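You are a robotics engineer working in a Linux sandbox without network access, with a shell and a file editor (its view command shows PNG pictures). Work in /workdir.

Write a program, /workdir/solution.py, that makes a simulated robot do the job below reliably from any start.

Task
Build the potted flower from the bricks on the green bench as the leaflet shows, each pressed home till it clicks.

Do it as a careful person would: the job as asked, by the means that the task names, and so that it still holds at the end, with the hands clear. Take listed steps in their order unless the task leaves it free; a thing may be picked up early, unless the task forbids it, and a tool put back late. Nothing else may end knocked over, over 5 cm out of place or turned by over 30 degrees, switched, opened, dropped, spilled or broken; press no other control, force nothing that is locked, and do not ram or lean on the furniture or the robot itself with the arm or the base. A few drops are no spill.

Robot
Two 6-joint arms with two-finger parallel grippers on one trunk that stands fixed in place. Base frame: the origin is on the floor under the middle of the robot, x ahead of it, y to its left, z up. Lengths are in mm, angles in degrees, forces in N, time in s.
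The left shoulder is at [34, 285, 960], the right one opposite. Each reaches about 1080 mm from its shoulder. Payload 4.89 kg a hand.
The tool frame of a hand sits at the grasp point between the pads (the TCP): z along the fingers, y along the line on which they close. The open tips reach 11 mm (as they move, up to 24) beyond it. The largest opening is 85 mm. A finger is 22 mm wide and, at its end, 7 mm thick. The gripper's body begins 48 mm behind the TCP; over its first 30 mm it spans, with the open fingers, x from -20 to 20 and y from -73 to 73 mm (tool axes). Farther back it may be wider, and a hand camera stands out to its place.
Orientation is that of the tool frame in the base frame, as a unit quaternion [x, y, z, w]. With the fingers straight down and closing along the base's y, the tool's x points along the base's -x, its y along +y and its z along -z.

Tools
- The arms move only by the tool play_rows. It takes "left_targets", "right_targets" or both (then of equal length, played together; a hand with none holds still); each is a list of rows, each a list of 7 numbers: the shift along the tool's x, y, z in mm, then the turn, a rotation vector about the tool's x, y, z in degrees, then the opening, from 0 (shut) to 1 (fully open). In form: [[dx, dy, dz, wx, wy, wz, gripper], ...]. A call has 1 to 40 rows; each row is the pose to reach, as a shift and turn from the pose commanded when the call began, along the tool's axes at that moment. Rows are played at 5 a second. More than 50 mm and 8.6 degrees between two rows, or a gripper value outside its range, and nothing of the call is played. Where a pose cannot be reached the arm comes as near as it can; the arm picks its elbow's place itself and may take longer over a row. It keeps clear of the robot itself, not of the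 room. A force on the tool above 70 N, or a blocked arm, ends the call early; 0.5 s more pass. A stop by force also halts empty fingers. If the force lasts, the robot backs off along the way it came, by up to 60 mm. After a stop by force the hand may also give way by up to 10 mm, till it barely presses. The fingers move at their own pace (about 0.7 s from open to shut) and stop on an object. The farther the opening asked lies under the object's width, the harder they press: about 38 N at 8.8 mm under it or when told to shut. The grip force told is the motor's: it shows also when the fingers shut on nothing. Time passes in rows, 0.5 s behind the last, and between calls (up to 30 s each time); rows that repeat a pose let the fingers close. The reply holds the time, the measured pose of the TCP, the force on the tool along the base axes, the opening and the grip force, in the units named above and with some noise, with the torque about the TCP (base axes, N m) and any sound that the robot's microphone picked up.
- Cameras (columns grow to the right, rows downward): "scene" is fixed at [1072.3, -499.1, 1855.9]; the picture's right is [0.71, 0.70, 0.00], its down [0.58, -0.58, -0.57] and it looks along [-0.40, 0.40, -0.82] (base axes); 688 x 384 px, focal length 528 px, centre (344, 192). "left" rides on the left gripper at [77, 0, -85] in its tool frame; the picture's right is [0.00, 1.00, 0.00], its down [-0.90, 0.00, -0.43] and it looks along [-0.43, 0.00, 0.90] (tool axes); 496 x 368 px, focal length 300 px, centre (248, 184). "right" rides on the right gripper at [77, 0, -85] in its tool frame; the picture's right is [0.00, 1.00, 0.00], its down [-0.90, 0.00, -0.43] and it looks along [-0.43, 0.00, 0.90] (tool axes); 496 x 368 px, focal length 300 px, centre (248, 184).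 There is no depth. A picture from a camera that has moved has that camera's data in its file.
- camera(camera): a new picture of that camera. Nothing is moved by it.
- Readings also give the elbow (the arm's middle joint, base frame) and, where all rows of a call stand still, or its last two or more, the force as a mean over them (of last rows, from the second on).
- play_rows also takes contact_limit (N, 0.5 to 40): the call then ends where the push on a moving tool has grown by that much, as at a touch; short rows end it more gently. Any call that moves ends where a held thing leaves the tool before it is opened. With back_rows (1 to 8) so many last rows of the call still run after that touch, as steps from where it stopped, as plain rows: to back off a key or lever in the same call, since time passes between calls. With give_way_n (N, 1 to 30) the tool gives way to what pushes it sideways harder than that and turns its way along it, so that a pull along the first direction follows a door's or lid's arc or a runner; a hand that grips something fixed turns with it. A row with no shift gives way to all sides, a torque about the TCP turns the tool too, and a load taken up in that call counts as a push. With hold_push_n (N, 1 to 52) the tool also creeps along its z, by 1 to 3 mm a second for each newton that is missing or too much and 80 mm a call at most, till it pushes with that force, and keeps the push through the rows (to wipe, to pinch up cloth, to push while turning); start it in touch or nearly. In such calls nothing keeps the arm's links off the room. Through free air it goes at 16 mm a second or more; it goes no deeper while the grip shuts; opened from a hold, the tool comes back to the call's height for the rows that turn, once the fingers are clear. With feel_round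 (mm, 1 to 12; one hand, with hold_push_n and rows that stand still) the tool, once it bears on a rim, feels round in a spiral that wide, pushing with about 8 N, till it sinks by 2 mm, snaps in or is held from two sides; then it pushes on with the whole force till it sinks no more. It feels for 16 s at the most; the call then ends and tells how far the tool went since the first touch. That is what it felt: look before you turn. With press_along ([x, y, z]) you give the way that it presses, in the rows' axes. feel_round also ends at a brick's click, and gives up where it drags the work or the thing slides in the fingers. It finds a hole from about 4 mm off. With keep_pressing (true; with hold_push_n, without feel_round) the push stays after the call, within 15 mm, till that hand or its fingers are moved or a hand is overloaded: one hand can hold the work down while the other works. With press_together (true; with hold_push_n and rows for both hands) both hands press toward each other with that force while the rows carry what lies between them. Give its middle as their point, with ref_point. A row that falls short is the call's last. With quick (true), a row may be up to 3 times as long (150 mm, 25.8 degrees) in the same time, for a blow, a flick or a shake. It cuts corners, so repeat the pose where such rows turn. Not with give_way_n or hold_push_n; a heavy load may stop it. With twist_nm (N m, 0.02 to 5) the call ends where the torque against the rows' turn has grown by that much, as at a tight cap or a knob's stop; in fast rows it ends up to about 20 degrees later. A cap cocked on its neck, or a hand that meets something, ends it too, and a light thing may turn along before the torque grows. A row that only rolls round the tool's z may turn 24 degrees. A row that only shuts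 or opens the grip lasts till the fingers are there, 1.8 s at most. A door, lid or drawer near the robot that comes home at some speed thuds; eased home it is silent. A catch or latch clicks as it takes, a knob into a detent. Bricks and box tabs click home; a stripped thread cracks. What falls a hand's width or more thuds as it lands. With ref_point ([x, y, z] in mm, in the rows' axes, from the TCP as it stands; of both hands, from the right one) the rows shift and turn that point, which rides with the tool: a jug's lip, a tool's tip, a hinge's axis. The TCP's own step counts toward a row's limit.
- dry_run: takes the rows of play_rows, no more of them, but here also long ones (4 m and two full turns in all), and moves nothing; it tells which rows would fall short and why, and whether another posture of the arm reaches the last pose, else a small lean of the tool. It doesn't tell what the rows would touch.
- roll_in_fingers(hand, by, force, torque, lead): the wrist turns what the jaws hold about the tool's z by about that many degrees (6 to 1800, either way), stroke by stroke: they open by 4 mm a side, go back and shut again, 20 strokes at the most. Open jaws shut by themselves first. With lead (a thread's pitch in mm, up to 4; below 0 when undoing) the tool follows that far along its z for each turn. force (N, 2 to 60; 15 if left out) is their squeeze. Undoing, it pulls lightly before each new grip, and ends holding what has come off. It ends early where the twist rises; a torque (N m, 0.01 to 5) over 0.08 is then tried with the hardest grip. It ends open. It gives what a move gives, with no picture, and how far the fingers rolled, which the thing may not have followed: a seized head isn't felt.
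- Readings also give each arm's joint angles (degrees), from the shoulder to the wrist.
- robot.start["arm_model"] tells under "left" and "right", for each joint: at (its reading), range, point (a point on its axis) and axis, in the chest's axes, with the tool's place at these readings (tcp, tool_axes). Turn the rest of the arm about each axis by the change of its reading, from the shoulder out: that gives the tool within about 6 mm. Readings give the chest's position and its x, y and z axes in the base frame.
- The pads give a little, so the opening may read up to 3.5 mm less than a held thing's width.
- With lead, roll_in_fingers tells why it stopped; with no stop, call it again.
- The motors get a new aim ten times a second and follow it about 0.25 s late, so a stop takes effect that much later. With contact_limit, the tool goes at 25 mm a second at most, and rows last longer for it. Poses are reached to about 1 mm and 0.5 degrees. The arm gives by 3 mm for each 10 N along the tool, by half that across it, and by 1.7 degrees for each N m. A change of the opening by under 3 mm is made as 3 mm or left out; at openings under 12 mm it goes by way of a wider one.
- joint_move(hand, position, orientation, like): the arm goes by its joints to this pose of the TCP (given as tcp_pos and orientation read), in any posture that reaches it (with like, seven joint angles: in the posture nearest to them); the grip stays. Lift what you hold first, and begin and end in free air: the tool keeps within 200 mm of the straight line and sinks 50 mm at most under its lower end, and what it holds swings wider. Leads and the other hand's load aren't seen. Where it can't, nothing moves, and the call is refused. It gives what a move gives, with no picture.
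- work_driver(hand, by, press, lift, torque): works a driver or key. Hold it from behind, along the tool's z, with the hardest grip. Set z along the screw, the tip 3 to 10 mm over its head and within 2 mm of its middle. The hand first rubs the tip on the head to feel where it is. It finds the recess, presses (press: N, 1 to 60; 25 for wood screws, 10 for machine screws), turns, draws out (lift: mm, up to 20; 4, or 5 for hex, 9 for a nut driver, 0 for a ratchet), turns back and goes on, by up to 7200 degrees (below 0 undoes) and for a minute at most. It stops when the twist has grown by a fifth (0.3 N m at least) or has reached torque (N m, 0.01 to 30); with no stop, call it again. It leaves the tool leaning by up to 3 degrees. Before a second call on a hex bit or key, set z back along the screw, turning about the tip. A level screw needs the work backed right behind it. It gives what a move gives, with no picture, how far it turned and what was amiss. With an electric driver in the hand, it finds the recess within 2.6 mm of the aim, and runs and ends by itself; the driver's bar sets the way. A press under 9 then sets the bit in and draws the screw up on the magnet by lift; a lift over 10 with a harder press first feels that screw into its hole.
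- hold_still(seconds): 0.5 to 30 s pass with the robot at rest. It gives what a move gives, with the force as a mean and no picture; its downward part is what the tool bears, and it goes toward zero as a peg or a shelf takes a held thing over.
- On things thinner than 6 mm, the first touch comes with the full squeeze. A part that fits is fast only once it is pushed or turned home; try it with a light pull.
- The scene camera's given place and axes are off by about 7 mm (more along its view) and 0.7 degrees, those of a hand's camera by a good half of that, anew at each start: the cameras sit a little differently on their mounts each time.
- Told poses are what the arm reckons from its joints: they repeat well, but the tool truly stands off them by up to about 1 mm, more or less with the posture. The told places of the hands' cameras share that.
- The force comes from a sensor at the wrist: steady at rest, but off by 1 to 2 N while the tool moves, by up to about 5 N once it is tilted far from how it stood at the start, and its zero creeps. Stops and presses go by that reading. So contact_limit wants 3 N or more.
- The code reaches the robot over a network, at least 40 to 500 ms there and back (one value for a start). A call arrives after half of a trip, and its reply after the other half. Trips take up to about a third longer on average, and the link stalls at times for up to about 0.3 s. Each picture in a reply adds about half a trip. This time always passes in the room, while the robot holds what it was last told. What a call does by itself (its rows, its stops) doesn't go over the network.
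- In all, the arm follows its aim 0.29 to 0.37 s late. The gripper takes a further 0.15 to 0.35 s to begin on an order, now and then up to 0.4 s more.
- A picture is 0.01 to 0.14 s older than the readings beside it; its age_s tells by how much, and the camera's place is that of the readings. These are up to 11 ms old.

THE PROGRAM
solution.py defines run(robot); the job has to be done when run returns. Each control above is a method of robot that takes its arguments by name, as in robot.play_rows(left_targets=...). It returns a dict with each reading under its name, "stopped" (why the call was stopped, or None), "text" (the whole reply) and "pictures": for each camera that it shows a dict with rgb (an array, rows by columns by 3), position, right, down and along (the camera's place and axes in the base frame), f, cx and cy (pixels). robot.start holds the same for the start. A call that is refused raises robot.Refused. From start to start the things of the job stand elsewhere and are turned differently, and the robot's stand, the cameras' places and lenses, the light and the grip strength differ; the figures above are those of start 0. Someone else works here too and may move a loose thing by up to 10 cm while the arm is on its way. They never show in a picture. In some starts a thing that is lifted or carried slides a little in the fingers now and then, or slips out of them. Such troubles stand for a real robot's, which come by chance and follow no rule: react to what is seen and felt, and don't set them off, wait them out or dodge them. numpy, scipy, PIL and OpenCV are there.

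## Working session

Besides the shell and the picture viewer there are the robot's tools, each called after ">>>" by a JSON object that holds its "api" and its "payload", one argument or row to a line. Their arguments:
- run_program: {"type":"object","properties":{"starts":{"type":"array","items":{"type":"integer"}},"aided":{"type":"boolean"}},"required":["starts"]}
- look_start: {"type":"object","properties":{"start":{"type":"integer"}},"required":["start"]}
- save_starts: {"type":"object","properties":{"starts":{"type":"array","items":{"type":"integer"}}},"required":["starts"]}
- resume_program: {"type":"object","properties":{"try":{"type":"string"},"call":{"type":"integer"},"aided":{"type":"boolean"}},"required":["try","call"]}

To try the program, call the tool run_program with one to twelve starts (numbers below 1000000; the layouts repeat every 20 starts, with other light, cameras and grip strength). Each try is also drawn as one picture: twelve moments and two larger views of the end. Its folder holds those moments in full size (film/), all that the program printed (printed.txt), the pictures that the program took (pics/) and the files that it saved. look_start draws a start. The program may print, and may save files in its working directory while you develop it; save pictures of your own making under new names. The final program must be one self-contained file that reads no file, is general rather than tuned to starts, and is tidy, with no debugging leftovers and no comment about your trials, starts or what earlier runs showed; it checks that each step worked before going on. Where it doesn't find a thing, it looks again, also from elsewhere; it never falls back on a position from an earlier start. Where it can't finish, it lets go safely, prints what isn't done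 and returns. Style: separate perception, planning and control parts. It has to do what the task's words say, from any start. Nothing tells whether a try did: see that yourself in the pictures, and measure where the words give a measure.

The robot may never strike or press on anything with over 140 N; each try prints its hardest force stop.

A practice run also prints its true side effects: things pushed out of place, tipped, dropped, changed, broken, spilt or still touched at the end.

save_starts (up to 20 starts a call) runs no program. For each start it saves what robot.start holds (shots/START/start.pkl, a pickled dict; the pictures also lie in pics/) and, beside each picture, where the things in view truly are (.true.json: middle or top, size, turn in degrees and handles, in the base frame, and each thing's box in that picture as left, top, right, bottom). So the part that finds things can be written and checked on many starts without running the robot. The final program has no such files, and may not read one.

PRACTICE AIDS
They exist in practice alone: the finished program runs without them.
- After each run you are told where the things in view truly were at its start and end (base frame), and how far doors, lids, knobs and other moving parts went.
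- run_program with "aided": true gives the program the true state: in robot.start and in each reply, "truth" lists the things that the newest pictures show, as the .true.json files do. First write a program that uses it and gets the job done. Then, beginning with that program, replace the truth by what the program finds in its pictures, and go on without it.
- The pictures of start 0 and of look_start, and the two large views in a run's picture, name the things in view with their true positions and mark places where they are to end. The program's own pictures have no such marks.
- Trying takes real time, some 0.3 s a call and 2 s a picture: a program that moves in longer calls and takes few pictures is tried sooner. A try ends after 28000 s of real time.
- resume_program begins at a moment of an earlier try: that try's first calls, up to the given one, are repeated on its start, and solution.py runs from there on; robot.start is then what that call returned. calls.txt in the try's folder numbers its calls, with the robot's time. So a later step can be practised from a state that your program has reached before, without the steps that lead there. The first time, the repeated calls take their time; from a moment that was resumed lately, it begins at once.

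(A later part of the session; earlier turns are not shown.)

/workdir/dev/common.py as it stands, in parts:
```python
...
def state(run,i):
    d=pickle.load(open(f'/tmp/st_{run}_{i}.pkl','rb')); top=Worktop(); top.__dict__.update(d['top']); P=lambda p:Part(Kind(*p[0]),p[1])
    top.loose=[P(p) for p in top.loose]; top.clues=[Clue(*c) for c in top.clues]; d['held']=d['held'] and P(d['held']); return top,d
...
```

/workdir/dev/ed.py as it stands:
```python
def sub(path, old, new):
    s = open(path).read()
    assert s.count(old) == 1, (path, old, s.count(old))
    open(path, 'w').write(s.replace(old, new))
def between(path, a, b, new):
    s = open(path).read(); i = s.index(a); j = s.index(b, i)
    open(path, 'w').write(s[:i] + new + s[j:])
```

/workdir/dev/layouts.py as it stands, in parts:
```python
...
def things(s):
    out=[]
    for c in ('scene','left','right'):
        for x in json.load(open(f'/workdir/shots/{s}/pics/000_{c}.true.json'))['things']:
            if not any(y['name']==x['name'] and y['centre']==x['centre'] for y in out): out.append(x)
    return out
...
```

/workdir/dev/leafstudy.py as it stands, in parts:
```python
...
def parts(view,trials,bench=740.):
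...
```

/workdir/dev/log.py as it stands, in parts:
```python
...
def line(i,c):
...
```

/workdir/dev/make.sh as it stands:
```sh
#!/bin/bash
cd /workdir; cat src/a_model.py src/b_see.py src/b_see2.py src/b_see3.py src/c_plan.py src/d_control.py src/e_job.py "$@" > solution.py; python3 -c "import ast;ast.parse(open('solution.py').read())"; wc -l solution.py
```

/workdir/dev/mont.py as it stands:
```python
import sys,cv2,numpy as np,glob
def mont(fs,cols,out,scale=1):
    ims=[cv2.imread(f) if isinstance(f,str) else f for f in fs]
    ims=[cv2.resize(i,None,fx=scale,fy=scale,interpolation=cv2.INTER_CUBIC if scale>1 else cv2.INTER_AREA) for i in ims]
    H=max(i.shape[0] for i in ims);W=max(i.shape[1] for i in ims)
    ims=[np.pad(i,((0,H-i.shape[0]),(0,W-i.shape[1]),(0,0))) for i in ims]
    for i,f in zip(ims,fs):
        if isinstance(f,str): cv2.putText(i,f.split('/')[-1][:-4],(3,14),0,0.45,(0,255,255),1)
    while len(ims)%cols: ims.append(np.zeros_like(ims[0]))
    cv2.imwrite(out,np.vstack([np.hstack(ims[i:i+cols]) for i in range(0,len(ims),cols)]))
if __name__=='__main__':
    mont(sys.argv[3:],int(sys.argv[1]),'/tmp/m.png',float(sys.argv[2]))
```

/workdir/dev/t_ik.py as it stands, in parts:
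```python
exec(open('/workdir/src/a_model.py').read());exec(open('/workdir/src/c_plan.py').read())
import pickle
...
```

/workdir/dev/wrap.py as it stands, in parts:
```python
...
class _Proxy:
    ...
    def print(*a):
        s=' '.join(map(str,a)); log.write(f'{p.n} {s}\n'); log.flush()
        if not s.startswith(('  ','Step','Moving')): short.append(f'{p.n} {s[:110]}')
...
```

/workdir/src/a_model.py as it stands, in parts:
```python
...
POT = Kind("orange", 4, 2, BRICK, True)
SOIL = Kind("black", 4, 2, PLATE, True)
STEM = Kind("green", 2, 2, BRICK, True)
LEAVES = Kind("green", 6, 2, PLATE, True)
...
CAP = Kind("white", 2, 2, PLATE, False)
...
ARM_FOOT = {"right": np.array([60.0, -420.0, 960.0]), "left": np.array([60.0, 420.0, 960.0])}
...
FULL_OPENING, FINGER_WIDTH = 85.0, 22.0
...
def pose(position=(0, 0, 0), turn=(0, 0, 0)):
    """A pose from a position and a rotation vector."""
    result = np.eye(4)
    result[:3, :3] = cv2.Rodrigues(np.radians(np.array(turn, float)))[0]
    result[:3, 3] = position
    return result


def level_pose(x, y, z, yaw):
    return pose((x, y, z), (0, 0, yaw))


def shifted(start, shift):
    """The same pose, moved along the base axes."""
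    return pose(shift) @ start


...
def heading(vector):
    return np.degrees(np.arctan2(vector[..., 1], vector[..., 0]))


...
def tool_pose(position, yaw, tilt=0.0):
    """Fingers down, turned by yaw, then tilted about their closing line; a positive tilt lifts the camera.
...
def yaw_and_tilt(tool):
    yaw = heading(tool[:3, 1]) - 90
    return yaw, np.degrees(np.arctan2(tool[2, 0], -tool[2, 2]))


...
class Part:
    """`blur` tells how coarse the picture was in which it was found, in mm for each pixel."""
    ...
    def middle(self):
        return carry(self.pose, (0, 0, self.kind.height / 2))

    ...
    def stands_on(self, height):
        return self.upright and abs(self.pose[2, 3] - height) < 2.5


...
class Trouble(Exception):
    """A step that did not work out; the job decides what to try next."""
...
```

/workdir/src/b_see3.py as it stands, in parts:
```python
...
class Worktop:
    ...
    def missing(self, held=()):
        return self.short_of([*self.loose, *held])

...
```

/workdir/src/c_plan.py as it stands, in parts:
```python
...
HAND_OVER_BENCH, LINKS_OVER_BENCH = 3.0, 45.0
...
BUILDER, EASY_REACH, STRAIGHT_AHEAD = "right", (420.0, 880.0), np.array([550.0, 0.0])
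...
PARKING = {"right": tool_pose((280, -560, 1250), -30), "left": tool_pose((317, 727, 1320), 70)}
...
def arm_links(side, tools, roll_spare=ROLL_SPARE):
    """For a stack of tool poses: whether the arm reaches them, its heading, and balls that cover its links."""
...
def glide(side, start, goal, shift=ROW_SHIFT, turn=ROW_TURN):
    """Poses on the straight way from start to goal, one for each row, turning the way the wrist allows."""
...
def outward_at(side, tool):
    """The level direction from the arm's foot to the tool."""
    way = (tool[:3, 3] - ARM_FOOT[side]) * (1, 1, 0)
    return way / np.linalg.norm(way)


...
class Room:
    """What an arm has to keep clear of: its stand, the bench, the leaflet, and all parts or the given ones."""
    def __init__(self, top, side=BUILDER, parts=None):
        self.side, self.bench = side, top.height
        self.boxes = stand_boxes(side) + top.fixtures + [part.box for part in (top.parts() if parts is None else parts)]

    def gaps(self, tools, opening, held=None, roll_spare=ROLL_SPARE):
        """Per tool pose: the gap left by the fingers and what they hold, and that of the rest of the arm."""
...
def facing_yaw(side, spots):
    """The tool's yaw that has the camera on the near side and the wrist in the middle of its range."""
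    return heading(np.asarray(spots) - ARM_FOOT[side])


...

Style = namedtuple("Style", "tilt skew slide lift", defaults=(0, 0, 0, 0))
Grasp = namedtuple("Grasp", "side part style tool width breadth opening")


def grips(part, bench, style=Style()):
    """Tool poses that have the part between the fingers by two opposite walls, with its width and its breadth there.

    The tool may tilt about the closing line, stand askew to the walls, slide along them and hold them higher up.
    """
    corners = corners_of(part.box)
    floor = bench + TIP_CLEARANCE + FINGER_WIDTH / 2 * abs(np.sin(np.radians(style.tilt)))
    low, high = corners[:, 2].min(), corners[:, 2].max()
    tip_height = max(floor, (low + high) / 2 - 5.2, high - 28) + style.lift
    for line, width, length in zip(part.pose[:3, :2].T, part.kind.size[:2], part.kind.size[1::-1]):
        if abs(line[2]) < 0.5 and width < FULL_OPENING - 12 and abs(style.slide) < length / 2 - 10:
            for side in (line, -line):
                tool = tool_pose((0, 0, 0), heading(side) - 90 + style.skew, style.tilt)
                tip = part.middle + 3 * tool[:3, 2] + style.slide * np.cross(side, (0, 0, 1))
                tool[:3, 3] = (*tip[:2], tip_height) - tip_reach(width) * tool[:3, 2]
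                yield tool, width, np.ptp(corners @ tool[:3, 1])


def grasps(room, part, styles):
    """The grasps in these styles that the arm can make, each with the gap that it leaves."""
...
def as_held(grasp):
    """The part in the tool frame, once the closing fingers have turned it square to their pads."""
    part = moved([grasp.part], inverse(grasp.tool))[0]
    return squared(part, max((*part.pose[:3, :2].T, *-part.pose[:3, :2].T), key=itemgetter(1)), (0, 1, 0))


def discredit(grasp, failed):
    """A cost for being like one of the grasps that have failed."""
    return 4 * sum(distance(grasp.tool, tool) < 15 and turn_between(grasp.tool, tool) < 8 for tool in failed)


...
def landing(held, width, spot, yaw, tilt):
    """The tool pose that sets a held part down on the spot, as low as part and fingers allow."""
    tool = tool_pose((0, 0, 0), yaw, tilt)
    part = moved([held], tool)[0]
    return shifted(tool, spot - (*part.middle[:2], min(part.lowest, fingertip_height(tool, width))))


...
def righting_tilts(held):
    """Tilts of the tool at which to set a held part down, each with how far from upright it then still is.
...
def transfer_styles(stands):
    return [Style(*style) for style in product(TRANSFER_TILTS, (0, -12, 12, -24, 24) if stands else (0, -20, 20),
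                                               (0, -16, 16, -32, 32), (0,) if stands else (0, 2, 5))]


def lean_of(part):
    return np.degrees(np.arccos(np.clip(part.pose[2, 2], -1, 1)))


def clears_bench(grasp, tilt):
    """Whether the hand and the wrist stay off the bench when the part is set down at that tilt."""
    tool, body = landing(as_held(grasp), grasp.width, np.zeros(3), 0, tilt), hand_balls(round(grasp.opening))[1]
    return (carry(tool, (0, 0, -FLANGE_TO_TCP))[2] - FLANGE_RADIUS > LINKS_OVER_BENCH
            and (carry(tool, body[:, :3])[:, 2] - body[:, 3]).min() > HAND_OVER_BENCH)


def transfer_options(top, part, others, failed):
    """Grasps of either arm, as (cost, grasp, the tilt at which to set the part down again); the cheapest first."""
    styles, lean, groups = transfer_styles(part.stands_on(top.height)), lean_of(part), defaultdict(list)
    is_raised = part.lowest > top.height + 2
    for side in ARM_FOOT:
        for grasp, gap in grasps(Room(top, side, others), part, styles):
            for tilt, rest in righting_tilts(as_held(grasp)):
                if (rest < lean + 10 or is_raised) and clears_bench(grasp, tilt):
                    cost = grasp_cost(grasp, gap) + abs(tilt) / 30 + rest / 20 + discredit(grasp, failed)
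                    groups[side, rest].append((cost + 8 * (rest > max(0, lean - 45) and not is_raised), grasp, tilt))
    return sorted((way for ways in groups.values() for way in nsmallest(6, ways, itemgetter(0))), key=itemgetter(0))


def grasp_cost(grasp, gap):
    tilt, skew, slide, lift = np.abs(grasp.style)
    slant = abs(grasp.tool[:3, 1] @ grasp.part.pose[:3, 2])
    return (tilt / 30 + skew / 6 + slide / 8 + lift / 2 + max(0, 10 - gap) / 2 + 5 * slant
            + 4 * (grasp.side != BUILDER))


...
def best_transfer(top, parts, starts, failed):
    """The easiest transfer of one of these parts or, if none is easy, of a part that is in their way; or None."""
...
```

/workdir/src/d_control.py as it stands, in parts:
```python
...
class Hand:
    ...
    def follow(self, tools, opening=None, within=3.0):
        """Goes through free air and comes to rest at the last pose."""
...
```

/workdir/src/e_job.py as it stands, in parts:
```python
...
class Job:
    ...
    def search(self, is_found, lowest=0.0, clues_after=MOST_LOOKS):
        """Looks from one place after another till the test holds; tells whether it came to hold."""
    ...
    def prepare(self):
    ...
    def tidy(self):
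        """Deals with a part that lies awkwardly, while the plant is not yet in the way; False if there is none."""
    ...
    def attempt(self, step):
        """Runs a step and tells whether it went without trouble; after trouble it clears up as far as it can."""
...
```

View /workdir/runs/035_start107710/film.png

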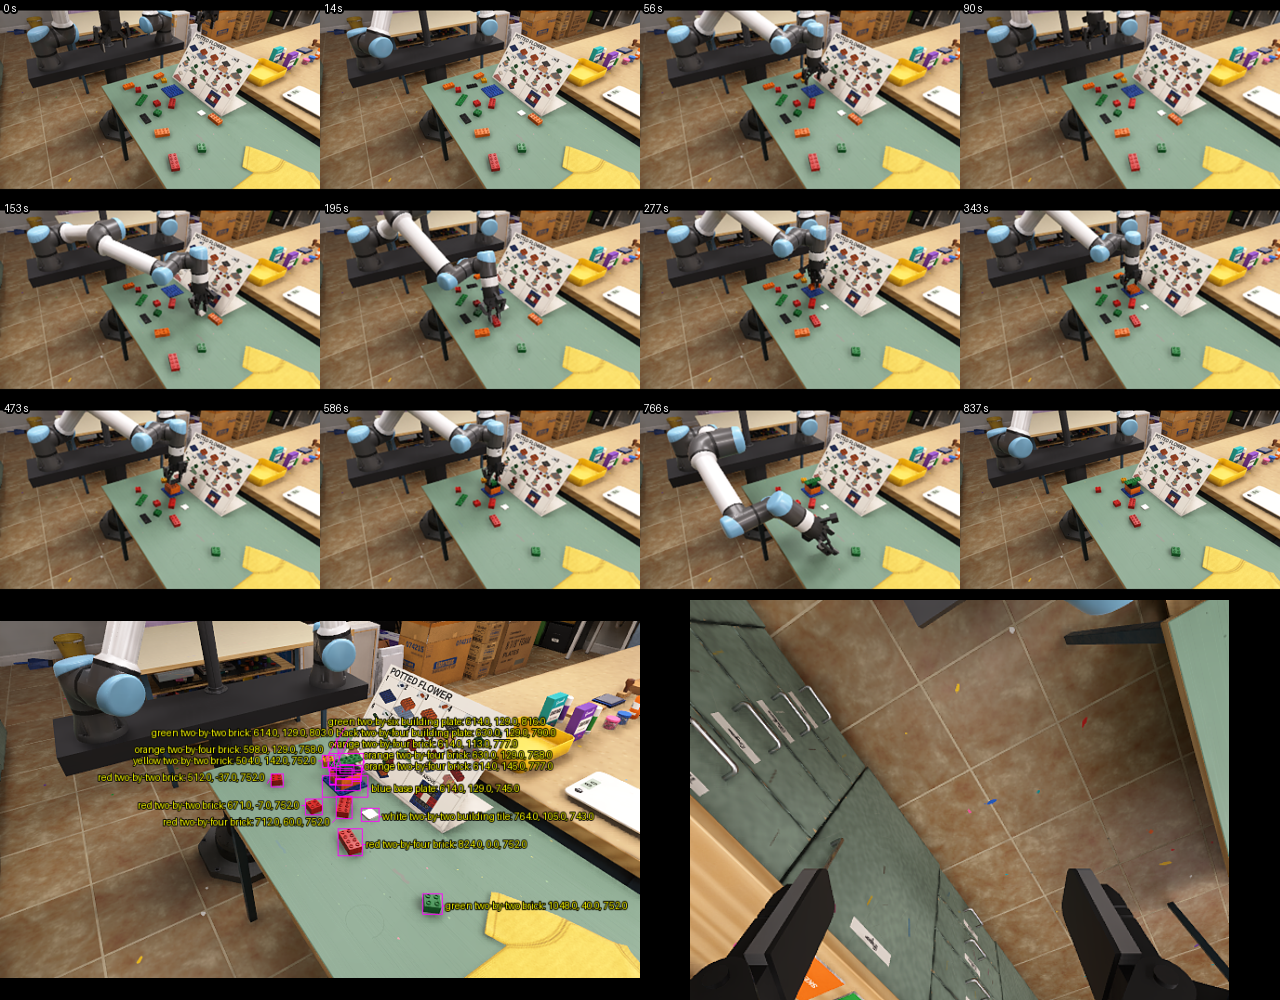

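```bash
cd /workdir; export OMP_NUM_THREADS=1; python3 dev/state.py 035_start107710 76 290 2>&1 | tail -2; cat > /tmp/r1.py <<'E'
import sys; sys.path.insert(0,'/workdir/dev')
exec(open('/workdir/dev/common.py').read())
top,d=state('035_start107710',76)
p=[q for q in top.loose if q.kind==STEM and q.middle[0]>1000][0]; print(p.middle,heading(p.pose[:3,0]),p.blur)
for side in ARM_FOOT:
    print(side,np.linalg.norm((p.middle-ARM_FOOT[side])[:2]),facing_yaw(side,p.middle))
    for tilt in (-70,-60,-55,-51,-45,-30,25,35,45,55,60,65,70,75,80):
        out=[]
        for skew in (0,-12,12,-24,24,-35,35):
            for tool,w,b in grips(p,top.height,Style(tilt,skew)):
                if (tool[:3,2]@outward_at(side,tool))<=0.1: continue
                st=np.array([shifted(tool,(0,0,h)) for h in (0,20,55)])
                a=arm_links(side,st); r=Room(top,side,top.parts(p)); f,g=r.gaps(st,60)
                if a.reached.any(): out.append((skew,round(yaw_and_tilt(tool)[0]),a.reached.astype(int).tolist(),np.round(g).tolist()))
        print(' ',tilt,out)
# max reach per tilt, by relative yaw
for tilt in (0,25,35,45,55,60,65,70,75,80,-30,-45,-51):
    row=[]
    for rel in range(-40,41,10):
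        R=np.arange(800,1250,2.); pts=np.c_[60+R,np.full(len(R),-420.),np.full(len(R),756.)]
        tools=tool_pose(pts,(180 if tilt>0 else 0)+rel,tilt)
        ok=arm_links('right',tools).reached
        row.append(int(R[ok].max()) if ok.any() else 0)
    print(tilt,row)
E
python3 /tmp/r1.py; python3 - <<'E'
import sys; sys.path.insert(0,'/workdir/dev')
from layouts import *
for s in range(20):
    T=things(s);B=[t for t in T if 'leaf' not in t['name']]
    for t in B:
        P=np.array(t['centre'][:2]);dr=np.linalg.norm(P-[60,-420]);dl=np.linalg.norm(P-[60,420])
        if dr>980: print(s,t['name'],t['centre'],t['yaw'],'R %.0f L %.0f'%(dr,dl))
E
```

```text
end at 290
[1049.06   39.83  749.51] 50.88899740286722 1.0
right 1090.730574136597 24.934388351176743
  -70 [(-24, 27, [0, 0, 1], [-inf, -inf, -inf])]
  -60 [(-12, 39, [0, 0, 1], [-inf, -inf, -inf]), (-24, 27, [0, 0, 1], [-inf, -inf, -inf]), (-35, 16, [0, 0, 1], [-inf, -inf, -inf])]
  -55 [(-24, 27, [0, 0, 1], [-inf, -inf, 30.0])]
  -51 []
  -45 []
  -30 []
  25 []
  35 []
  45 []
  55 []
  60 [(-12, -141, [0, 0, 1], [-inf, -inf, -inf])]
  65 []
  70 []
  75 []
  80 []
left 1059.6122910883296 -21.025403976755197
  -70 [(0, -39, [1, 1, 1], [-inf, -inf, -inf]), (-12, -51, [0, 0, 1], [-inf, -inf, -inf]), (12, -27, [1, 1, 1], [-inf, -inf, -inf]), (24, -15, [1, 1, 1], [-inf, -inf, -inf]), (35, -4, [1, 1, 1], [-inf, -inf, -inf])]
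  -60 [(0, -39, [1, 1, 1], [-inf, -inf, -inf]), (-12, -51, [1, 1, 1], [-inf, -inf, -87.0]), (12, -27, [1, 1, 1], [-inf, -inf, -inf]), (24, -15, [1, 1, 1], [-inf, -inf, -inf]), (35, -4, [1, 1, 1], [-inf, -inf, -inf])]
  -55 [(0, -39, [1, 1, 1], [-inf, -inf, -68.0]), (-12, -51, [1, 1, 1], [-inf, -inf, -61.0]), (12, -27, [1, 1, 1], [-inf, -inf, -72.0]), (24, -15, [1, 1, 1], [-inf, -inf, -49.0]), (35, -4, [1, 1, 1], [-inf, -inf, -24.0])]
  -51 [(0, -39, [1, 1, 1], [-inf, -84.0, -51.0]), (-12, -51, [1, 1, 1], [-inf, -77.0, -51.0]), (12, -27, [1, 1, 1], [-inf, -72.0, -53.0]), (24, -15, [1, 1, 1], [-inf, -55.0, -40.0]), (35, -4, [1, 1, 1], [-inf, -35.0, -24.0])]
  -45 [(0, -39, [1, 1, 1], [-77.0, -59.0, -53.0]), (-12, -51, [0, 0, 1], [-inf, -inf, -51.0]), (12, -27, [1, 1, 1], [-66.0, -61.0, -55.0]), (24, -15, [1, 1, 1], [-51.0, -44.0, -34.0]), (35, -4, [1, 1, 1], [-45.0, -38.0, -27.0])]
  -30 []
  25 []
  35 []
  45 [(0, -219, [1, 1, 1], [-77.0, -59.0, -53.0]), (-12, -231, [0, 0, 1], [-inf, -inf, -51.0])]
  55 [(0, -219, [1, 1, 1], [-inf, -inf, -68.0]), (-12, -231, [1, 1, 1], [-inf, -inf, -61.0])]
  60 [(0, -219, [1, 1, 1], [-inf, -inf, -inf]), (-12, -231, [1, 1, 1], [-inf, -inf, -87.0])]
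  65 [(0, -219, [1, 1, 1], [-inf, -inf, -inf]), (-12, -231, [0, 1, 1], [-inf, -inf, -inf])]
  70 [(0, -219, [1, 1, 1], [-inf, -inf, -inf]), (-12, -231, [0, 0, 1], [-inf, -inf, -inf])]
  75 []
  80 []
0 [922, 922, 922, 922, 922, 922, 922, 922, 922]
25 [992, 1002, 0, 0, 0, 1014, 1012, 1004, 996]
35 [1010, 1024, 0, 0, 0, 1040, 1036, 1028, 1016]
45 [1020, 1036, 0, 0, 0, 1058, 1052, 1044, 1030]
55 [1022, 1038, 0, 0, 0, 1066, 1060, 1048, 1036]
60 [1018, 1036, 0, 0, 0, 944, 1058, 1046, 1032]
65 [1010, 1032, 0, 0, 0, 820, 1054, 1042, 1028]
70 [1000, 0, 0, 0, 0, 0, 1046, 1032, 1018]
75 [988, 0, 0, 0, 0, 0, 980, 1020, 1004]
80 [0, 0, 0, 0, 0, 0, 0, 1006, 984]
-30 [1002, 1014, 1022, 1028, 1030, 1028, 1024, 1018, 1006]
-45 [1020, 1036, 1048, 1056, 1060, 1058, 1052, 1044, 1030]
-51 [1022, 1038, 1052, 1060, 1064, 1064, 1058, 1048, 1034]
1 red two-by-four brick [782.0, 256.0, 752.0] -52.0 R 989 L 740
1 red two-by-two brick [874.0, 206.0, 752.0] 27.0 R 1027 L 842
1 red two-by-four brick [949.0, 231.0, 752.0] 49.0 R 1102 L 909
2 orange two-by-four brick [953.0, 219.0, 752.0] 71.0 R 1098 L 915
2 green two-by-two brick [974.0, 134.0, 752.0] 12.0 R 1069 L 958
2 red two-by-four brick [1050.0, -38.0, 752.0] -159.0 R 1061 L 1091
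2 white two-by-two building tile [908.0, 128.0, 743.0] -86.0 R 1010 L 897
4 white two-by-two building tile [880.0, 127.0, 743.0] -79.0 R 986 L 871
5 red two-by-four brick [918.0, 125.0, 752.0] 102.0 R 1016 L 907
5 white two-by-two building tile [1003.0, 63.0, 743.0] 138.0 R 1059 L 1008
6 green two-by-two brick [923.0, 83.0, 752.0] -147.0 R 999 L 926
6 red two-by-four brick [1019.0, -177.0, 752.0] -95.0 R 989 L 1130
7 red two-by-two brick [917.0, 90.0, 752.0] 69.0 R 997 L 918
9 red two-by-four brick [887.0, 160.0, 752.0] -52.0 R 1010 L 867
10 orange two-by-four brick [913.0, 170.0, 752.0] -178.0 R 1037 L 889
10 green two-by-two brick [1006.0, 4.0, 752.0] 148.0 R 1037 L 1033
10 red two-by-four brick [1001.0, -129.0, 752.0] -22.0 R 985 L 1089
12 orange two-by-four brick [889.0, 171.0, 752.0] -100.0 R 1018 L 866
13 black two-by-four building plate [1030.0, -165.0, 745.0] -161.0 R 1003 L 1133
13 red two-by-four brick [975.0, 120.0, 752.0] 178.0 R 1062 L 963
13 red two-by-four brick [940.0, 32.0, 752.0] -175.0 R 989 L 962
18 orange two-by-four brick [995.0, -62.0, 752.0] 111.0 R 1001 L 1052
19 orange two-by-four brick [927.0, 319.0, 752.0] -163.0 R 1139 L 873
```

```bash
cd /workdir; export OMP_NUM_THREADS=1; cat > /tmp/e2.py <<'E'
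import sys; sys.path.insert(0,'/workdir/dev')
from ed import sub
P='/workdir/src/c_plan.py'
sub(P,'''Style = namedtuple("Style", "tilt skew slide lift", defaults=(0, 0, 0, 0))
Grasp = namedtuple("Grasp", "side part style tool width breadth opening")
''','''Style = namedtuple("Style", "tilt skew slide lift is_nip", defaults=(0, 0, 0, 0, False))
Grasp = namedtuple("Grasp", "side part style tool width breadth opening")
NIPS = [Style(*style, is_nip=True) for style in product((-51, 45, 55), range(-24, 25, 8), range(-48, 49, 4))]
''')
sub(P,'''    The tool may tilt about the closing line, stand askew to the walls, slide along them and hold them higher up.
    """
''','''    The tool may tilt about the closing line, stand askew to the walls, slide along them and hold them higher up.
    In a nip, which reaches farthest, only the corners of the fingertips have the end of the walls between them.
    """
''')
sub(P,'''        if abs(line[2]) < 0.5 and width < FULL_OPENING - 12 and abs(style.slide) < length / 2 - 10:
''','''        spare = 9 - 0.7 * part.kind.height + width / 2 * abs(np.tan(np.radians(style.skew))) if style.is_nip else 10
        if abs(line[2]) < 0.5 and width < FULL_OPENING - 12 and abs(style.slide) < length / 2 - spare:
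''')
sub(P,'''    styles, lean, groups = transfer_styles(part.stands_on(top.height)), lean_of(part), defaultdict(list)
    is_raised = part.lowest > top.height + 2
    for side in ARM_FOOT:
        for grasp, gap in grasps(Room(top, side, others), part, styles):
''','''    stands, lean, groups = part.stands_on(top.height), lean_of(part), defaultdict(list)
    is_raised = part.lowest > top.height + 2
    for side in ARM_FOOT:
        room = Room(top, side, others)
        for grasp, gap in grasps(room, part, transfer_styles(stands)) or grasps(room, part, NIPS if stands else []):
''')
sub(P,'''    tilt, skew, slide, lift = np.abs(grasp.style)
''','''    tilt, skew, slide, lift, is_nip = np.abs(grasp.style)
''')
sub(P,'''            + 4 * (grasp.side != BUILDER))
''','''            + 4 * (grasp.side != BUILDER) + 8 * is_nip)
''')
E
python3 /tmp/e2.py; cat > /tmp/r2.py <<'E'
import sys; sys.path.insert(0,'/workdir/dev')
exec(open('/workdir/dev/common.py').read())
top,d=state('035_start107710',76)
p=[q for q in top.loose if q.kind==STEM and q.middle[0]>1000][0]
t=time.process_time()
for c,g,tl in transfer_options(top,p,top.parts(p),[]): print(round(c,1),g.side,g.style,tl,g.opening)
plan=best_transfer(top,[p],{**PARKING,'right':d['hand']},[]); print(plan.cost,plan.grasp.style,plan.landing[:3,3],time.process_time()-t)
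import __main__
for kind in (STEM,POT,SOIL,CAP,LEAVES):
    out=[]
    for yaw in range(0,kind.symmetry,15):
        best=[0,0]
        for k,st in enumerate((transfer_styles(True),NIPS)):
            lo,hi=980,1160
            while hi-lo>2:
                R=(lo+hi)/2
                q=Part(kind,level_pose(60+R,-420,top.height,yaw))
                if grasps(Room(top,'right',[]),q,st): lo=R
                else: hi=R
            best[k]=int(lo)
        out.append(tuple(best))
    print(kind,out)
E
python3 /tmp/r2.py
```

```text
Traceback (most recent call last):
  File "/tmp/r2.py", line 7, in <module>
    plan=best_transfer(top,[p],{**PARKING,'right':d['hand']},[]); print(plan.cost,plan.grasp.style,plan.landing[:3,3],time.process_time()-t)
                                                                        ^^^^^^^^^
AttributeError: 'NoneType' object has no attribute 'cost'
```

```bash
cd /workdir; export OMP_NUM_THREADS=1; cat > /tmp/r3.py <<'E'
import sys; sys.path.insert(0,'/workdir/dev')
exec(open('/workdir/dev/common.py').read())
top,d=state('035_start107710',76)
p=[q for q in top.loose if q.kind==STEM and q.middle[0]>1000][0]
r=Room(top,'right',top.parts(p))
for st in NIPS:
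  for tool,w,b in grips(p,top.height,st):
    S=np.array([shifted(tool,(0,0,h)) for h in (0,20,55)]); a=arm_links('right',S)
    if a.reached[:2].any(): print(st,round(yaw_and_tilt(tool)[0]),np.round(np.linalg.norm((tool[:3,3]-ARM_FOOT['right'])[:2]),1),a.reached,np.round(r.gaps(S,56),1).tolist())
print(grasps(r,p,NIPS))
E
python3 /tmp/r3.py
```

```text
Style(tilt=-51, skew=-24, slide=-12, lift=0, is_nip=True) 27 1064.1 [ True  True  True] [[30.0, 30.0, 30.0], [-inf, 18.5, 30.0]]
Style(tilt=-51, skew=-24, slide=-8, lift=0, is_nip=True) 27 1067.7 [False  True  True] [[30.0, 30.0, 30.0], [-inf, 22.1, 30.0]]
Style(tilt=-51, skew=-16, slide=-12, lift=0, is_nip=True) 35 1064.3 [ True  True  True] [[30.0, 30.0, 30.0], [-inf, 18.5, 30.0]]
Style(tilt=-51, skew=-16, slide=-8, lift=0, is_nip=True) 35 1067.9 [False  True  True] [[30.0, 30.0, 30.0], [-inf, 22.1, 30.0]]
Style(tilt=-51, skew=-8, slide=-16, lift=0, is_nip=True) 43 1061.3 [False  True  True] [[30.0, 30.0, 30.0], [-inf, 20.3, 30.0]]
Style(tilt=55, skew=-16, slide=8, lift=0, is_nip=True) -145 1067.1 [ True  True  True] [[30.0, 30.0, 30.0], [-inf, -inf, 30.0]]
Style(tilt=55, skew=-16, slide=12, lift=0, is_nip=True) -145 1063.5 [ True  True  True] [[30.0, 30.0, 30.0], [-inf, -inf, 30.0]]
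Style(tilt=55, skew=-8, slide=12, lift=0, is_nip=True) -137 1064.1 [False  True  True] [[30.0, 30.0, 30.0], [-inf, -inf, 30.0]]
Style(tilt=55, skew=-8, slide=16, lift=0, is_nip=True) -137 1060.5 [ True  True  True] [[30.0, 30.0, 30.0], [-inf, -inf, 30.0]]
[]
```

```bash
cd /workdir; export OMP_NUM_THREADS=1; sed -i 's/product((-51, 45, 55), range(-24, 25, 8), range(-48, 49, 4))/product((-46, 51), range(-24, 25, 6), range(-48, 49, 2))/' src/c_plan.py; python3 /tmp/r3.py | cut -c1-200 | head -40; python3 /tmp/r2.py
```

```text
Style(tilt=-46, skew=-18, slide=-14, lift=0, is_nip=True) 33 1063.6 [False  True  True] [[30.0, 30.0, 30.0], [-inf, 24.1, 30.0]]
Style(tilt=51, skew=-12, slide=10, lift=0, is_nip=True) -141 1066.3 [False  True  True] [[30.0, 30.0, 30.0], [-inf, 30.0, 30.0]]
Style(tilt=51, skew=-12, slide=12, lift=0, is_nip=True) -141 1064.6 [False  True  True] [[30.0, 30.0, 30.0], [-inf, 30.0, 30.0]]
Style(tilt=51, skew=-12, slide=14, lift=0, is_nip=True) -141 1062.8 [ True  True  True] [[30.0, 30.0, 30.0], [-inf, 30.0, 30.0]]
Style(tilt=51, skew=-12, slide=16, lift=0, is_nip=True) -141 1061.0 [ True  True  True] [[30.0, 30.0, 30.0], [-inf, 30.0, 30.0]]
Style(tilt=51, skew=-6, slide=16, lift=0, is_nip=True) -135 1061.5 [False  True  True] [[30.0, 30.0, 30.0], [-inf, 30.0, 30.0]]
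Style(tilt=51, skew=-6, slide=18, lift=0, is_nip=True) -135 1059.7 [False  True  True] [[30.0, 30.0, 30.0], [-inf, 30.0, 30.0]]
[]Traceback (most recent call last):
  File "/tmp/r2.py", line 7, in <module>
    plan=best_transfer(top,[p],{**PARKING,'right':d['hand']},[]); print(plan.cost,plan.grasp.style,plan.landing[:3,3],time.process_time()-t)
                                                                        ^^^^^^^^^
AttributeError: 'NoneType' object has no attribute 'cost'
```

```bash
cd /workdir; export OMP_NUM_THREADS=1; sed -i 's/product((-46, 51), range/product((-46, 47), range/' src/c_plan.py; python3 /tmp/r3.py | cut -c1-200 | head -40; sed -i 's/^plan=best.*$//' /tmp/r2.py; python3 /tmp/r2.py
```

```text
Style(tilt=-46, skew=-18, slide=-14, lift=0, is_nip=True) 33 1063.6 [False  True  True] [[30.0, 30.0, 30.0], [-inf, 24.1, 30.0]]
Style(tilt=47, skew=-18, slide=12, lift=0, is_nip=True) -147 1065.2 [False  True  True] [[30.0, 30.0, 30.0], [-inf, 30.0, 30.0]]
Style(tilt=47, skew=-18, slide=14, lift=0, is_nip=True) -147 1063.4 [False  True  True] [[30.0, 30.0, 30.0], [-inf, 30.0, 30.0]]
Style(tilt=47, skew=-12, slide=16, lift=0, is_nip=True) -141 1061.9 [False  True  True] [[30.0, 30.0, 30.0], [-inf, 30.0, 30.0]]
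[]
green 2x2 brick [(1075, 1096), (1075, 1093), (1074, 1088), (1067, 1077), (1072, 1085), (1074, 1091)]
orange 2x4 brick [(1091, 1112), (1091, 1109), (1088, 1100), (1077, 1088), (1068, 1068), (1070, 1078), (1070, 1082), (1071, 1088), (1070, 1078), (1071, 1081), (1086, 1098), (1089, 1106)]
black 2x4 plate [(1091, 1102), (1091, 1099), (1088, 1093), (1077, 1082), (1068, 1062), (1070, 1055), (1070, 1075), (1071, 1079), (1070, 1071), (1071, 1075), (1086, 1091), (1089, 1099)]
white 2x2 tile [(1075, 1086), (1075, 1084), (1074, 1081), (1067, 1071), (1072, 1078), (1074, 1084)]
green 2x6 plate [(1106, 1117), (1106, 1115), (1102, 1107), (1088, 1092), (1061, 1065), (1030, 1026), (992, 988), (1013, 1015), (1053, 1055), (1082, 1086), (1100, 1105), (1105, 1113)]
```

```bash
cd /workdir; export OMP_NUM_THREADS=1; grep -n "caution" src/*.py; grep -n "LINKS_OVER_BENCH" src/*.py; sed -n 300,335p src/b_see3.py; cat src/d_control.py
```

```text
src/b_see3.py:308:        self.leaflet, self.leaflet_margin, self.caution = None, 30.0, 1.0
src/b_see3.py:329:        return [] if self.leaflet is None else leaflet_boxes(self.leaflet, self.leaflet_margin * self.caution)
src/e_job.py:465:            top.caution *= 0.6
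src/e_job.py:522:            built, troubles, top.caution, top.cluttered[:] = top.built, 0, 1.0, False
src/c_plan.py:10:HAND_OVER_BENCH, LINKS_OVER_BENCH = 3.0, 45.0
src/c_plan.py:130:        floor = self.bench + np.repeat([LINKS_OVER_BENCH, HAND_OVER_BENCH], [len(arm.radii), len(body)])
src/c_plan.py:448:    return (carry(tool, (0, 0, -FLANGE_TO_TCP))[2] - FLANGE_RADIUS > LINKS_OVER_BENCH
            & (local[..., 1] - 40 > -0.58 * depth) & (local[..., 1] + 20 < 0.16 * depth))


class Worktop:
    """What the pictures so far tell about the bench and the things on it."""

    def __init__(self):
        self.height = USUAL_BENCH_HEIGHT
        self.leaflet, self.leaflet_margin, self.caution = None, 30.0, 1.0
        self.base, self.built = None, 0
        self.loose, self.clues = [], []
        self.fresh, self.plant_is_fresh = [], False
        self.cluttered, self.hinted = np.zeros((2, *CELLS.shape[:2]), bool)
        self.looked, self.bench_votes = np.zeros((2, *CELLS.shape[:2]))

    @property
    def cells(self):
        return np.dstack([CELLS, np.full(CELLS.shape[:2], self.height)])

    @property
    def bare(self):
        return self.bench_votes > 0

    @property
    def plant(self):
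        return [] if self.base is None else assembly(self.base, self.built)

    @property
    def fixtures(self):
        return [] if self.leaflet is None else leaflet_boxes(self.leaflet, self.leaflet_margin * self.caution)

    @property
    def interest(self):
        """How much each cell is worth looking at."""
        return (0.02 + grown(self.bare, 4) + 40 * self.hinted) * 0.1 ** self.looked



# ======================================================================================================
# Control
# ======================================================================================================

TOUCH, PRYING_PUSH = 5.0, 6.0
PUSHES, SPLAY = (8, 14, 21, 30), 0.04
HOME_WITHIN, MOST_SLIDE = 1.8, 5.0


class Hand:
    """One arm. Every move is reckoned from the measured pose, so errors do not add up."""

    def __init__(self, robot, side):
        self.robot, self.side = robot, side
        self.reading = robot.start
        self.asked_opening = FULL_OPENING
        self.camera_fix, self.told_mounts = None, []
        self.click_heights, self.has_heard_pop = [], False

    @property
    def pose(self):
        tool = pose(self.reading[f"{self.side}_tcp_pos"])
        tool[:3, :3] = Rotation.from_quat(self.reading[f"{self.side}_orientation"]).as_matrix()
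        return tool

    @property
    def height(self):
        return self.pose[2, 3]

    @property
    def opening(self):
        return self.reading[f"{self.side}_width"]

    def note(self, reply):
        self.reading, heard = reply, str(reply.get("heard", ""))
        self.has_heard_pop |= "pop" in heard
        if "click" in heard:
            self.click_heights.append(self.height)
        return reply

    def view(self):
        picture = self.robot.camera(camera=self.side)["pictures"][self.side]
        self.told_mounts.append(inverse(self.pose) @ told_camera(picture))
        return self.view_of(picture, self.opening)

    def view_of(self, picture, opening):
        return View(picture, self.camera_fix, opening, typical_pose(self.told_mounts))

    def as_seen_in(self, view, tool):
        """The pose to ask for so that the tool stands as planned against the things in a view just taken."""
        return self.pose @ inverse(view.tool) @ tool

    def play(self, tools, opening=None, **options):
        """Plays one row for each pose; tells why the call was stopped, or None."""
        if opening is not None:
            self.asked_opening = float(np.clip(opening, 0, FULL_OPENING))
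        steps = inverse(self.pose) @ np.array(tools)
        turns = Rotation.from_matrix(steps[:, :3, :3]).as_rotvec(degrees=True)
        rows = np.c_[steps[:, :3, 3], turns, np.full(len(steps), self.asked_opening / FULL_OPENING)].round(4)
        try:
            return self.note(self.robot.play_rows(**{f"{self.side}_targets": rows.tolist()}, **options))["stopped"]
        except self.robot.Refused as refusal:
            raise Trouble(f"a move was refused ({refusal})") from refusal

    def follow(self, tools, opening=None, within=3.0):
        """Goes through free air and comes to rest at the last pose."""
        goal, tools = tools[-1], list(tools)
        for _ in range(2):
            while tools:
                start = self.pose
                count = next((i for i, tool in enumerate(tools) if i == 38 or turn_between(start, tool) > 160),
                             len(tools))
                leg, tools = tools[:count], tools[count:]
                stopped = self.play(leg + [leg[-1]] * 2, opening)
                if stopped:
                    raise Trouble(f"the {self.side} arm was {stopped.split(';')[0]}")
                if distance(self.pose, leg[-1]) > 8 or turn_between(self.pose, leg[-1]) > 4:
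                    raise Trouble(f"the {self.side} arm fell short of its goal")
            if distance(self.pose, goal) <= within and turn_between(self.pose, goal) < 1:
                return
            tools = glide(self.side, self.pose, goal)

    def move(self, goal, opening=None, within=3.0):
        self.follow(glide(self.side, self.pose, goal, 25.0), opening, within)

    def rise(self, height):
        self.move(shifted(self.pose, (0, 0, height)))

    def feel(self, goal, limit=TOUCH):
        """Goes slowly toward the goal; tells whether a touch ended the move."""
        return bool(self.play(glide(self.side, self.pose, goal, 3.0), contact_limit=limit))

    def set_fingers(self, opening):
        self.play([self.pose] * 3, opening)

    def push(self, force, before):
        """Changes the push. The arm splays outward under it, so the aim is drawn in by as much."""
        inward = -SPLAY * (force - before) * outward_at(self.side, self.pose)
        self.play([shifted(self.pose, inward)] * 6, hold_push_n=force)

    def pry(self, tools):
        """Leans through these poses under a light push, then lifts a little and comes back upright."""
        self.play(tools, hold_push_n=PRYING_PUSH, press_along=(-self.pose[2, :3]).tolist())
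        count = 1 + min(range(len(tools)), key=lambda index: turn_between(tools[index], self.pose))
        lift = (0, 0, max(0.0, self.height - tools[count - 1][2, 3]) + STUD_HEIGHT + 6)
        self.play([shifted(tool, lift) for tool in [tools[count - 1], *tools[:count][::-3], tools[0], tools[0]]])

    def has_clicked_at(self, height):
        """Other things in the room click too, so only a click at the depth of the seat counts."""
        return any(heard_at < height + HOME_WITHIN for heard_at in self.click_heights)

    def press_home(self, seat_height, least, most):
        """Pushes harder step by step till it has clicked, and eases off; False if the part slid in the fingers."""
        for before, force in pairwise((0, *PUSHES)):
            self.push(force, before)
            has_slid = self.height < seat_height - MOST_SLIDE
            if has_slid or force >= most or force >= least and self.has_clicked_at(seat_height):
                break
        self.push(1, force)
        return not has_slid

    def rest(self, seconds):
        self.note(self.robot.hold_still(seconds=seconds))
```

```bash
cd /workdir; export OMP_NUM_THREADS=1; cat > /tmp/e3.py <<'E'
import sys; sys.path.insert(0,'/workdir/dev')
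from ed import sub
P='/workdir/src/c_plan.py'
sub(P,'product((-46, 47), range(-24, 25, 6), range(-48, 49, 2))','product((-46, 47, 53), range(-24, 25, 6), range(-48, 49, 3))')
sub(P,'''        self.side, self.bench = side, top.height
''','''        self.side, self.bench, self.link_gap = side, top.height, LINKS_OVER_BENCH * max(top.caution, 1 / 3)
''')
sub(P,'np.repeat([LINKS_OVER_BENCH, HAND_OVER_BENCH]','np.repeat([self.link_gap, HAND_OVER_BENCH]')
sub(P,'''    is_raised = part.lowest > top.height + 2
    for side in ARM_FOOT:
        room = Room(top, side, others)
        for grasp, gap in grasps(room, part, transfer_styles(stands)) or grasps(room, part, NIPS if stands else []):
            for tilt, rest in righting_tilts(as_held(grasp)):
                if (rest < lean + 10 or is_raised) and clears_bench(grasp, tilt):
                    cost = grasp_cost(grasp, gap) + abs(tilt) / 30 + rest / 20 + discredit(grasp, failed)
                    groups[side, rest].append((cost + 8 * (rest > max(0, lean - 45) and not is_raised), grasp, tilt))
''','''    is_raised = part.lowest > top.height + 2
    for grasp, gap in either_arm(transfer_styles(stands)) or either_arm(NIPS if stands else []):
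        for tilt, rest in righting_tilts(as_held(grasp)):
            if (rest < lean + 10 or is_raised) and clears_bench(grasp, tilt):
                cost = grasp_cost(grasp, gap) + abs(tilt) / 30 + rest / 20 + discredit(grasp, failed)
                groups[grasp.side, rest].append((cost + 8 * (rest > max(0, lean - 45) and not is_raised), grasp, tilt))
''')
sub(P,'''    stands, lean, groups = part.stands_on(top.height), lean_of(part), defaultdict(list)
''','''    def either_arm(styles):
        return [way for side in ARM_FOOT for way in grasps(Room(top, side, others), part, styles)]

    stands, lean, groups = part.stands_on(top.height), lean_of(part), defaultdict(list)
''')
E
python3 /tmp/e3.py; cat > /tmp/r2.py <<'E'
import sys; sys.path.insert(0,'/workdir/dev')
exec(open('/workdir/dev/common.py').read())
top,d=state('035_start107710',76)
p=[q for q in top.loose if q.kind==STEM and q.middle[0]>1000][0]
for top.caution in (1,.6,.36):
    t=time.process_time()
    for c,g,tl in transfer_options(top,p,top.parts(p),[]): print(round(c,1),g.side,g.style,tl,g.opening)
    plan=best_transfer(top,[p],{**PARKING,'right':d['hand']},[]); print(plan and (plan.cost,plan.grasp.style,plan.landing[:3,3]),time.process_time()-t)
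E
python3 /tmp/r2.py; grep -n "def doubt" -A12 src/b_see3.py
```

```text
16.0 right Style(tilt=47, skew=-18, slide=15, lift=0, is_nip=True) 47.0 54.0
(np.float64(16.008338588318985), Style(tilt=47, skew=-18, slide=15, lift=0, is_nip=True), array([ 875.56, -181.68,  764.75])) 1.249775869
16.0 right Style(tilt=47, skew=-18, slide=15, lift=0, is_nip=True) 47.0 54.0
(np.float64(16.008338588318985), Style(tilt=47, skew=-18, slide=15, lift=0, is_nip=True), array([ 875.56, -181.68,  764.75])) 1.25221624
15.3 right Style(tilt=53, skew=-6, slide=18, lift=0, is_nip=True) 53.0 48.0
16.0 right Style(tilt=47, skew=-18, slide=15, lift=0, is_nip=True) 47.0 54.0
16.9 right Style(tilt=53, skew=-12, slide=15, lift=0, is_nip=True) 53.0 50.0
17.2 right Style(tilt=53, skew=-12, slide=12, lift=0, is_nip=True) 53.0 50.0
(np.float64(15.33367458945958), Style(tilt=53, skew=-6, slide=18, lift=0, is_nip=True), array([ 874.01, -187.36,  763.61])) 1.26926935
368:    def doubt(self, part):
369-        """Forgets a part that was not as expected, so that it is looked for afresh."""
370-        self.loose = [other for other in self.loose if other is not part]
371-        self.hint(part.middle, 130)
372-
373-    def set_height(self, height):
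374-        lift = pose((0, 0, height - self.height))
375-        self.height, self.base, self.loose = height, lift @ self.base, moved(self.loose, lift)
376-
377-    def unexplained(self, view, parts):
378-        """A mask of the picture without the leaflet and these parts."""
379-        known = view.cover(corners_of(box) for box in self.fixtures[:1]) | grown(view.silhouette(parts), 2)
380-        return view.open_field & ~known
```

```bash
cd /workdir; export OMP_NUM_THREADS=1; cat > /tmp/e4.py <<'E'
import sys; sys.path.insert(0,'/workdir/dev')
from ed import sub
P='/workdir/src/c_plan.py'
sub(P,'product((-46, 47, 53), range(-24, 25, 6), range(-48, 49, 3))','product((-46, 47), range(-24, 25, 6), range(-48, 49, 3))')
sub(P,'''        self.side, self.bench, self.link_gap = side, top.height, LINKS_OVER_BENCH * max(top.caution, 1 / 3)
''','''        self.side, self.bench = side, top.height
''')
sub(P,'np.repeat([self.link_gap, HAND_OVER_BENCH]','np.repeat([LINKS_OVER_BENCH, HAND_OVER_BENCH]')
E
python3 /tmp/e4.py; sed -n 72,80p runs/035_start107710/calls.txt | cut -c1-150; cat dev/wrap.py; cat > /tmp/x_stop.py <<'E'

_count_in = Job.count_in
def _stop(self, most_proud):
    _count_in(self, most_proud)
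    if self.top.built >= 1: raise Trouble("test ends"); 
MOST_ROUNDS = 8
_build = Job.build
def _short(self):
    self.prepare()
    for _ in range(8):
        more = []
        self.attempt(lambda: more.append(self.tidy()))
        if more == [False]: break
        if self.search_is_due:
            self.attempt(lambda: self.search(lambda: not self.top.missing(), clues_after=1)); self.search_is_due = False
Job.build = _short
E
dev/make.sh /tmp/x_stop.py dev/wrap.py
```

```text
72 199.0 s camera
73 206.3 s play_rows
74 206.5 s camera
75 209.1 s hold_still
76 210.9 s play_rows
77 218.8 s play_rows
78 222.9 s play_rows
79 223.2 s camera
80 225.4 s play_rows

# ---- development logger (not part of the final program)
import pickle as _pickle, time as _time, traceback as _tb, resource as _res, builtins as _b
_run=run
class _Proxy:
    def __init__(s,r):
        s._r=r; s.start=r.start; s.Refused=r.Refused; s.n=0; s.pics=0; s.f=open('calls.pkl','wb'); _pickle.dump(r.start,s.f)
    def __getattr__(s,n):
        f=getattr(s._r,n)
        def g(**kw):
            s.n+=1; s.pics+=n=='camera'
            try: r=f(**kw)
            except Exception as e:
                _pickle.dump((n,kw,{'refused':str(e)}),s.f); raise
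            _pickle.dump((n,kw,r),s.f); s.f.flush()
            if 'leant' in r.get('text',''): print('!!!',[l for l in r['text'].split('\n') if 'leant' in l])
            return r
        return g
def run(robot):
    global print
    p=_Proxy(robot); log=open('log.txt','w'); t=_time.time(); short=[]
    def print(*a):
        s=' '.join(map(str,a)); log.write(f'{p.n} {s}\n'); log.flush()
        if not s.startswith(('  ','Step','Moving')): short.append(f'{p.n} {s[:110]}')
    try: globals().get('experiment',_run)(p)
    except Exception: print('CRASH',_tb.format_exc()[-100:]); log.write(_tb.format_exc())
    finally:
        p.f.close(); log.close()
        _b.print('\n'.join(short[-4:]))
        _b.print(f'{len(short)} notes, {p.n} calls, {p.pics} pics, cpu {_time.process_time():.0f}s, real {_time.time()-t:.0f}s, rss {_res.getrusage(0).ru_maxrss//1024}MB')
2604 solution.py
```

>>> {"api": "resume_program", "payload": {
  "try": "035_start107710",
  "call": 76
}}

```text
start 107710: the program ran to its end; ended at 222 s after 3 calls; force stops 0; side effects: none; picture: runs/036_start107710/film.png
truly, at the start (base frame, mm): blue base plate middle [612.0, 130.0, 745.0], turned -1.0 degrees; orange two-by-four brick middle [856.0, -91.0, 752.0], turned -110.0 degrees; orange two-by-four brick middle [450.0, -69.0, 752.0], turned 90.0 degrees; orange two-by-four brick middle [913.0, 170.0, 752.0], turned -178.0 degrees; orange two-by-four brick middle [441.0, 143.0, 752.0], turned -78.0 degrees; black two-by-four building plate middle [734.0, -109.0, 745.0], turned -180.0 degrees; black two-by-four building plate middle [510.0, 54.0, 745.0], turned -102.0 degrees; green two-by-two brick middle [736.0, -42.0, 752.0], turned -152.0 degrees; green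 two-by-six building plate middle [597.0, -59.0, 745.0], turned 128.0 degrees; green two-by-two brick middle [1006.0, 4.0, 752.0], turned 148.0 degrees; red two-by-four brick middle [712.0, 60.0, 752.0], turned 137.0 degrees; yellow two-by-two brick middle [504.0, 142.0, 752.0], turned -18.0 degrees; red two-by-two brick middle [512.0, -37.0, 752.0], turned -112.0 degrees; red two-by-two brick middle [671.0, -7.0, 752.0], turned 88.0 degrees; red two-by-four brick middle [1001.0, -129.0, 752.0], turned -22.0 degrees; white two-by-two building tile middle [842.0, 148.0, 743.0], turned -178.0 degrees
truly, at the end (base frame, mm): blue base plate middle [612.0, 130.0, 745.0], turned -1.0 degrees; orange two-by-four brick middle [856.0, -91.0, 752.0], turned -110.0 degrees; orange two-by-four brick middle [450.0, -69.0, 752.0], turned 90.0 degrees; orange two-by-four brick middle [913.0, 170.0, 752.0], turned -178.0 degrees; orange two-by-four brick middle [441.0, 143.0, 752.0], turned -78.0 degrees; black two-by-four building plate middle [734.0, -109.0, 745.0], turned -180.0 degrees; black two-by-four building plate middle [510.0, 54.0, 745.0], turned -102.0 degrees; green two-by-two brick middle [736.0, -42.0, 752.0], turned -152.0 degrees; green two-by-six building plate middle [597.0, -59.0, 745.0], turned 128.0 degrees; green two-by-two brick middle [1048.0, 40.0, 752.0], turned 141.0 degrees; red two-by-four brick middle [712.0, 60.0, 752.0], turned 137.0 degrees; yellow two-by-two brick middle [504.0, 142.0, 752.0], turned -18.0 degrees; red two-by-two brick middle [512.0, -37.0, 752.0], turned -112.0 degrees; red two-by-two brick middle [671.0, -7.0, 752.0], turned 88.0 degrees; red two-by-four brick middle [824.0, 0.0, 752.0], turned -10.0 degrees; white two-by-two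 building tile middle [764.0, 105.0, 743.0], turned -178.0 degrees
2 Not finished: the right arm fell short of its goal. Still to be set in: orange 2x4 brick (step 2), orange 2x4 
1 notes, 3 calls, 1 pics, cpu 1s, real 11s, rss 112MB
```

```bash
cd /workdir; python3 - <<'E'
s=open('/tmp/x_stop.py').read()
s=s.replace("    self.prepare()\n","    h=self.hand; h.follow(glide('right',h.pose,tool_pose((850,-200,1000),20,-20))); h.follow(glide('right',h.pose,tool_pose((600,-284,1050),0)))\n    self.prepare()\n")
open('/tmp/x_stop.py','w').write(s)
E
dev/make.sh /tmp/x_stop.py dev/wrap.py
```

```text
2605 solution.py
```

>>> {"api": "resume_program", "payload": {
  "try": "035_start107710",
  "call": 76
}}

```text
start 107710: the program ran to its end; ended at 410 s after 73 calls; force stops 0; side effects: none; picture: runs/037_start107710/film.png
truly, at the start (base frame, mm): blue base plate middle [612.0, 130.0, 745.0], turned -1.0 degrees; orange two-by-four brick middle [856.0, -91.0, 752.0], turned -110.0 degrees; orange two-by-four brick middle [450.0, -69.0, 752.0], turned 90.0 degrees; orange two-by-four brick middle [913.0, 170.0, 752.0], turned -178.0 degrees; orange two-by-four brick middle [441.0, 143.0, 752.0], turned -78.0 degrees; black two-by-four building plate middle [734.0, -109.0, 745.0], turned -180.0 degrees; black two-by-four building plate middle [510.0, 54.0, 745.0], turned -102.0 degrees; green two-by-two brick middle [736.0, -42.0, 752.0], turned -152.0 degrees; green two-by-six building plate middle [597.0, -59.0, 745.0], turned 128.0 degrees; green two-by-two brick middle [1006.0, 4.0, 752.0], turned 148.0 degrees; red two-by-four brick middle [712.0, 60.0, 752.0], turned 137.0 degrees; yellow two-by-two brick middle [504.0, 142.0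, 752.0], turned -18.0 degrees; red two-by-two brick middle [512.0, -37.0, 752.0], turned -112.0 degrees; red two-by-two brick middle [671.0, -7.0, 752.0], turned 88.0 degrees; red two-by-four brick middle [1001.0, -129.0, 752.0], turned -22.0 degrees; white two-by-two building tile middle [842.0, 148.0, 743.0], turned -178.0 degrees
truly, at the end (base frame, mm): blue base plate middle [612.0, 130.0, 745.0], turned -1.0 degrees; orange two-by-four brick middle [856.0, -91.0, 752.0], turned -110.0 degrees; orange two-by-four brick middle [450.0, -69.0, 752.0], turned 90.0 degrees; orange two-by-four brick middle [645.0, -149.0, 752.0], turned 173.0 degrees; orange two-by-four brick middle [441.0, 143.0, 752.0], turned -78.0 degrees; black two-by-four building plate middle [734.0, -109.0, 745.0], turned -180.0 degrees; black two-by-four building plate middle [510.0, 54.0, 745.0], turned -102.0 degrees; green two-by-two brick middle [736.0, -42.0, 752.0], turned -152.0 degrees; green two-by-six building plate middle [597.0, -59.0, 745.0], turned 128.0 degrees; green two-by-two brick middle [901.0, -165.0, 752.0], turned 135.0 degrees; red two-by-four brick middle [712.0, 60.0, 752.0], turned 137.0 degrees; yellow two-by-two brick middle [504.0, 142.0, 752.0], turned -18.0 degrees; red two-by-two brick middle [512.0, -37.0, 752.0], turned -112.0 degrees; red two-by-two brick middle [671.0, -7.0, 752.0], turned 88.0 degrees; red two-by-four brick middle [824.0, 0.0, 752.0], turned -10.0 degrees; white two-by-two building tile middle [764.0, 105.0, 743.0], turned -178.0 degrees
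71 The potted flower is built.
1 notes, 73 calls, 21 pics, cpu 39s, real 282s, rss 199MB
```

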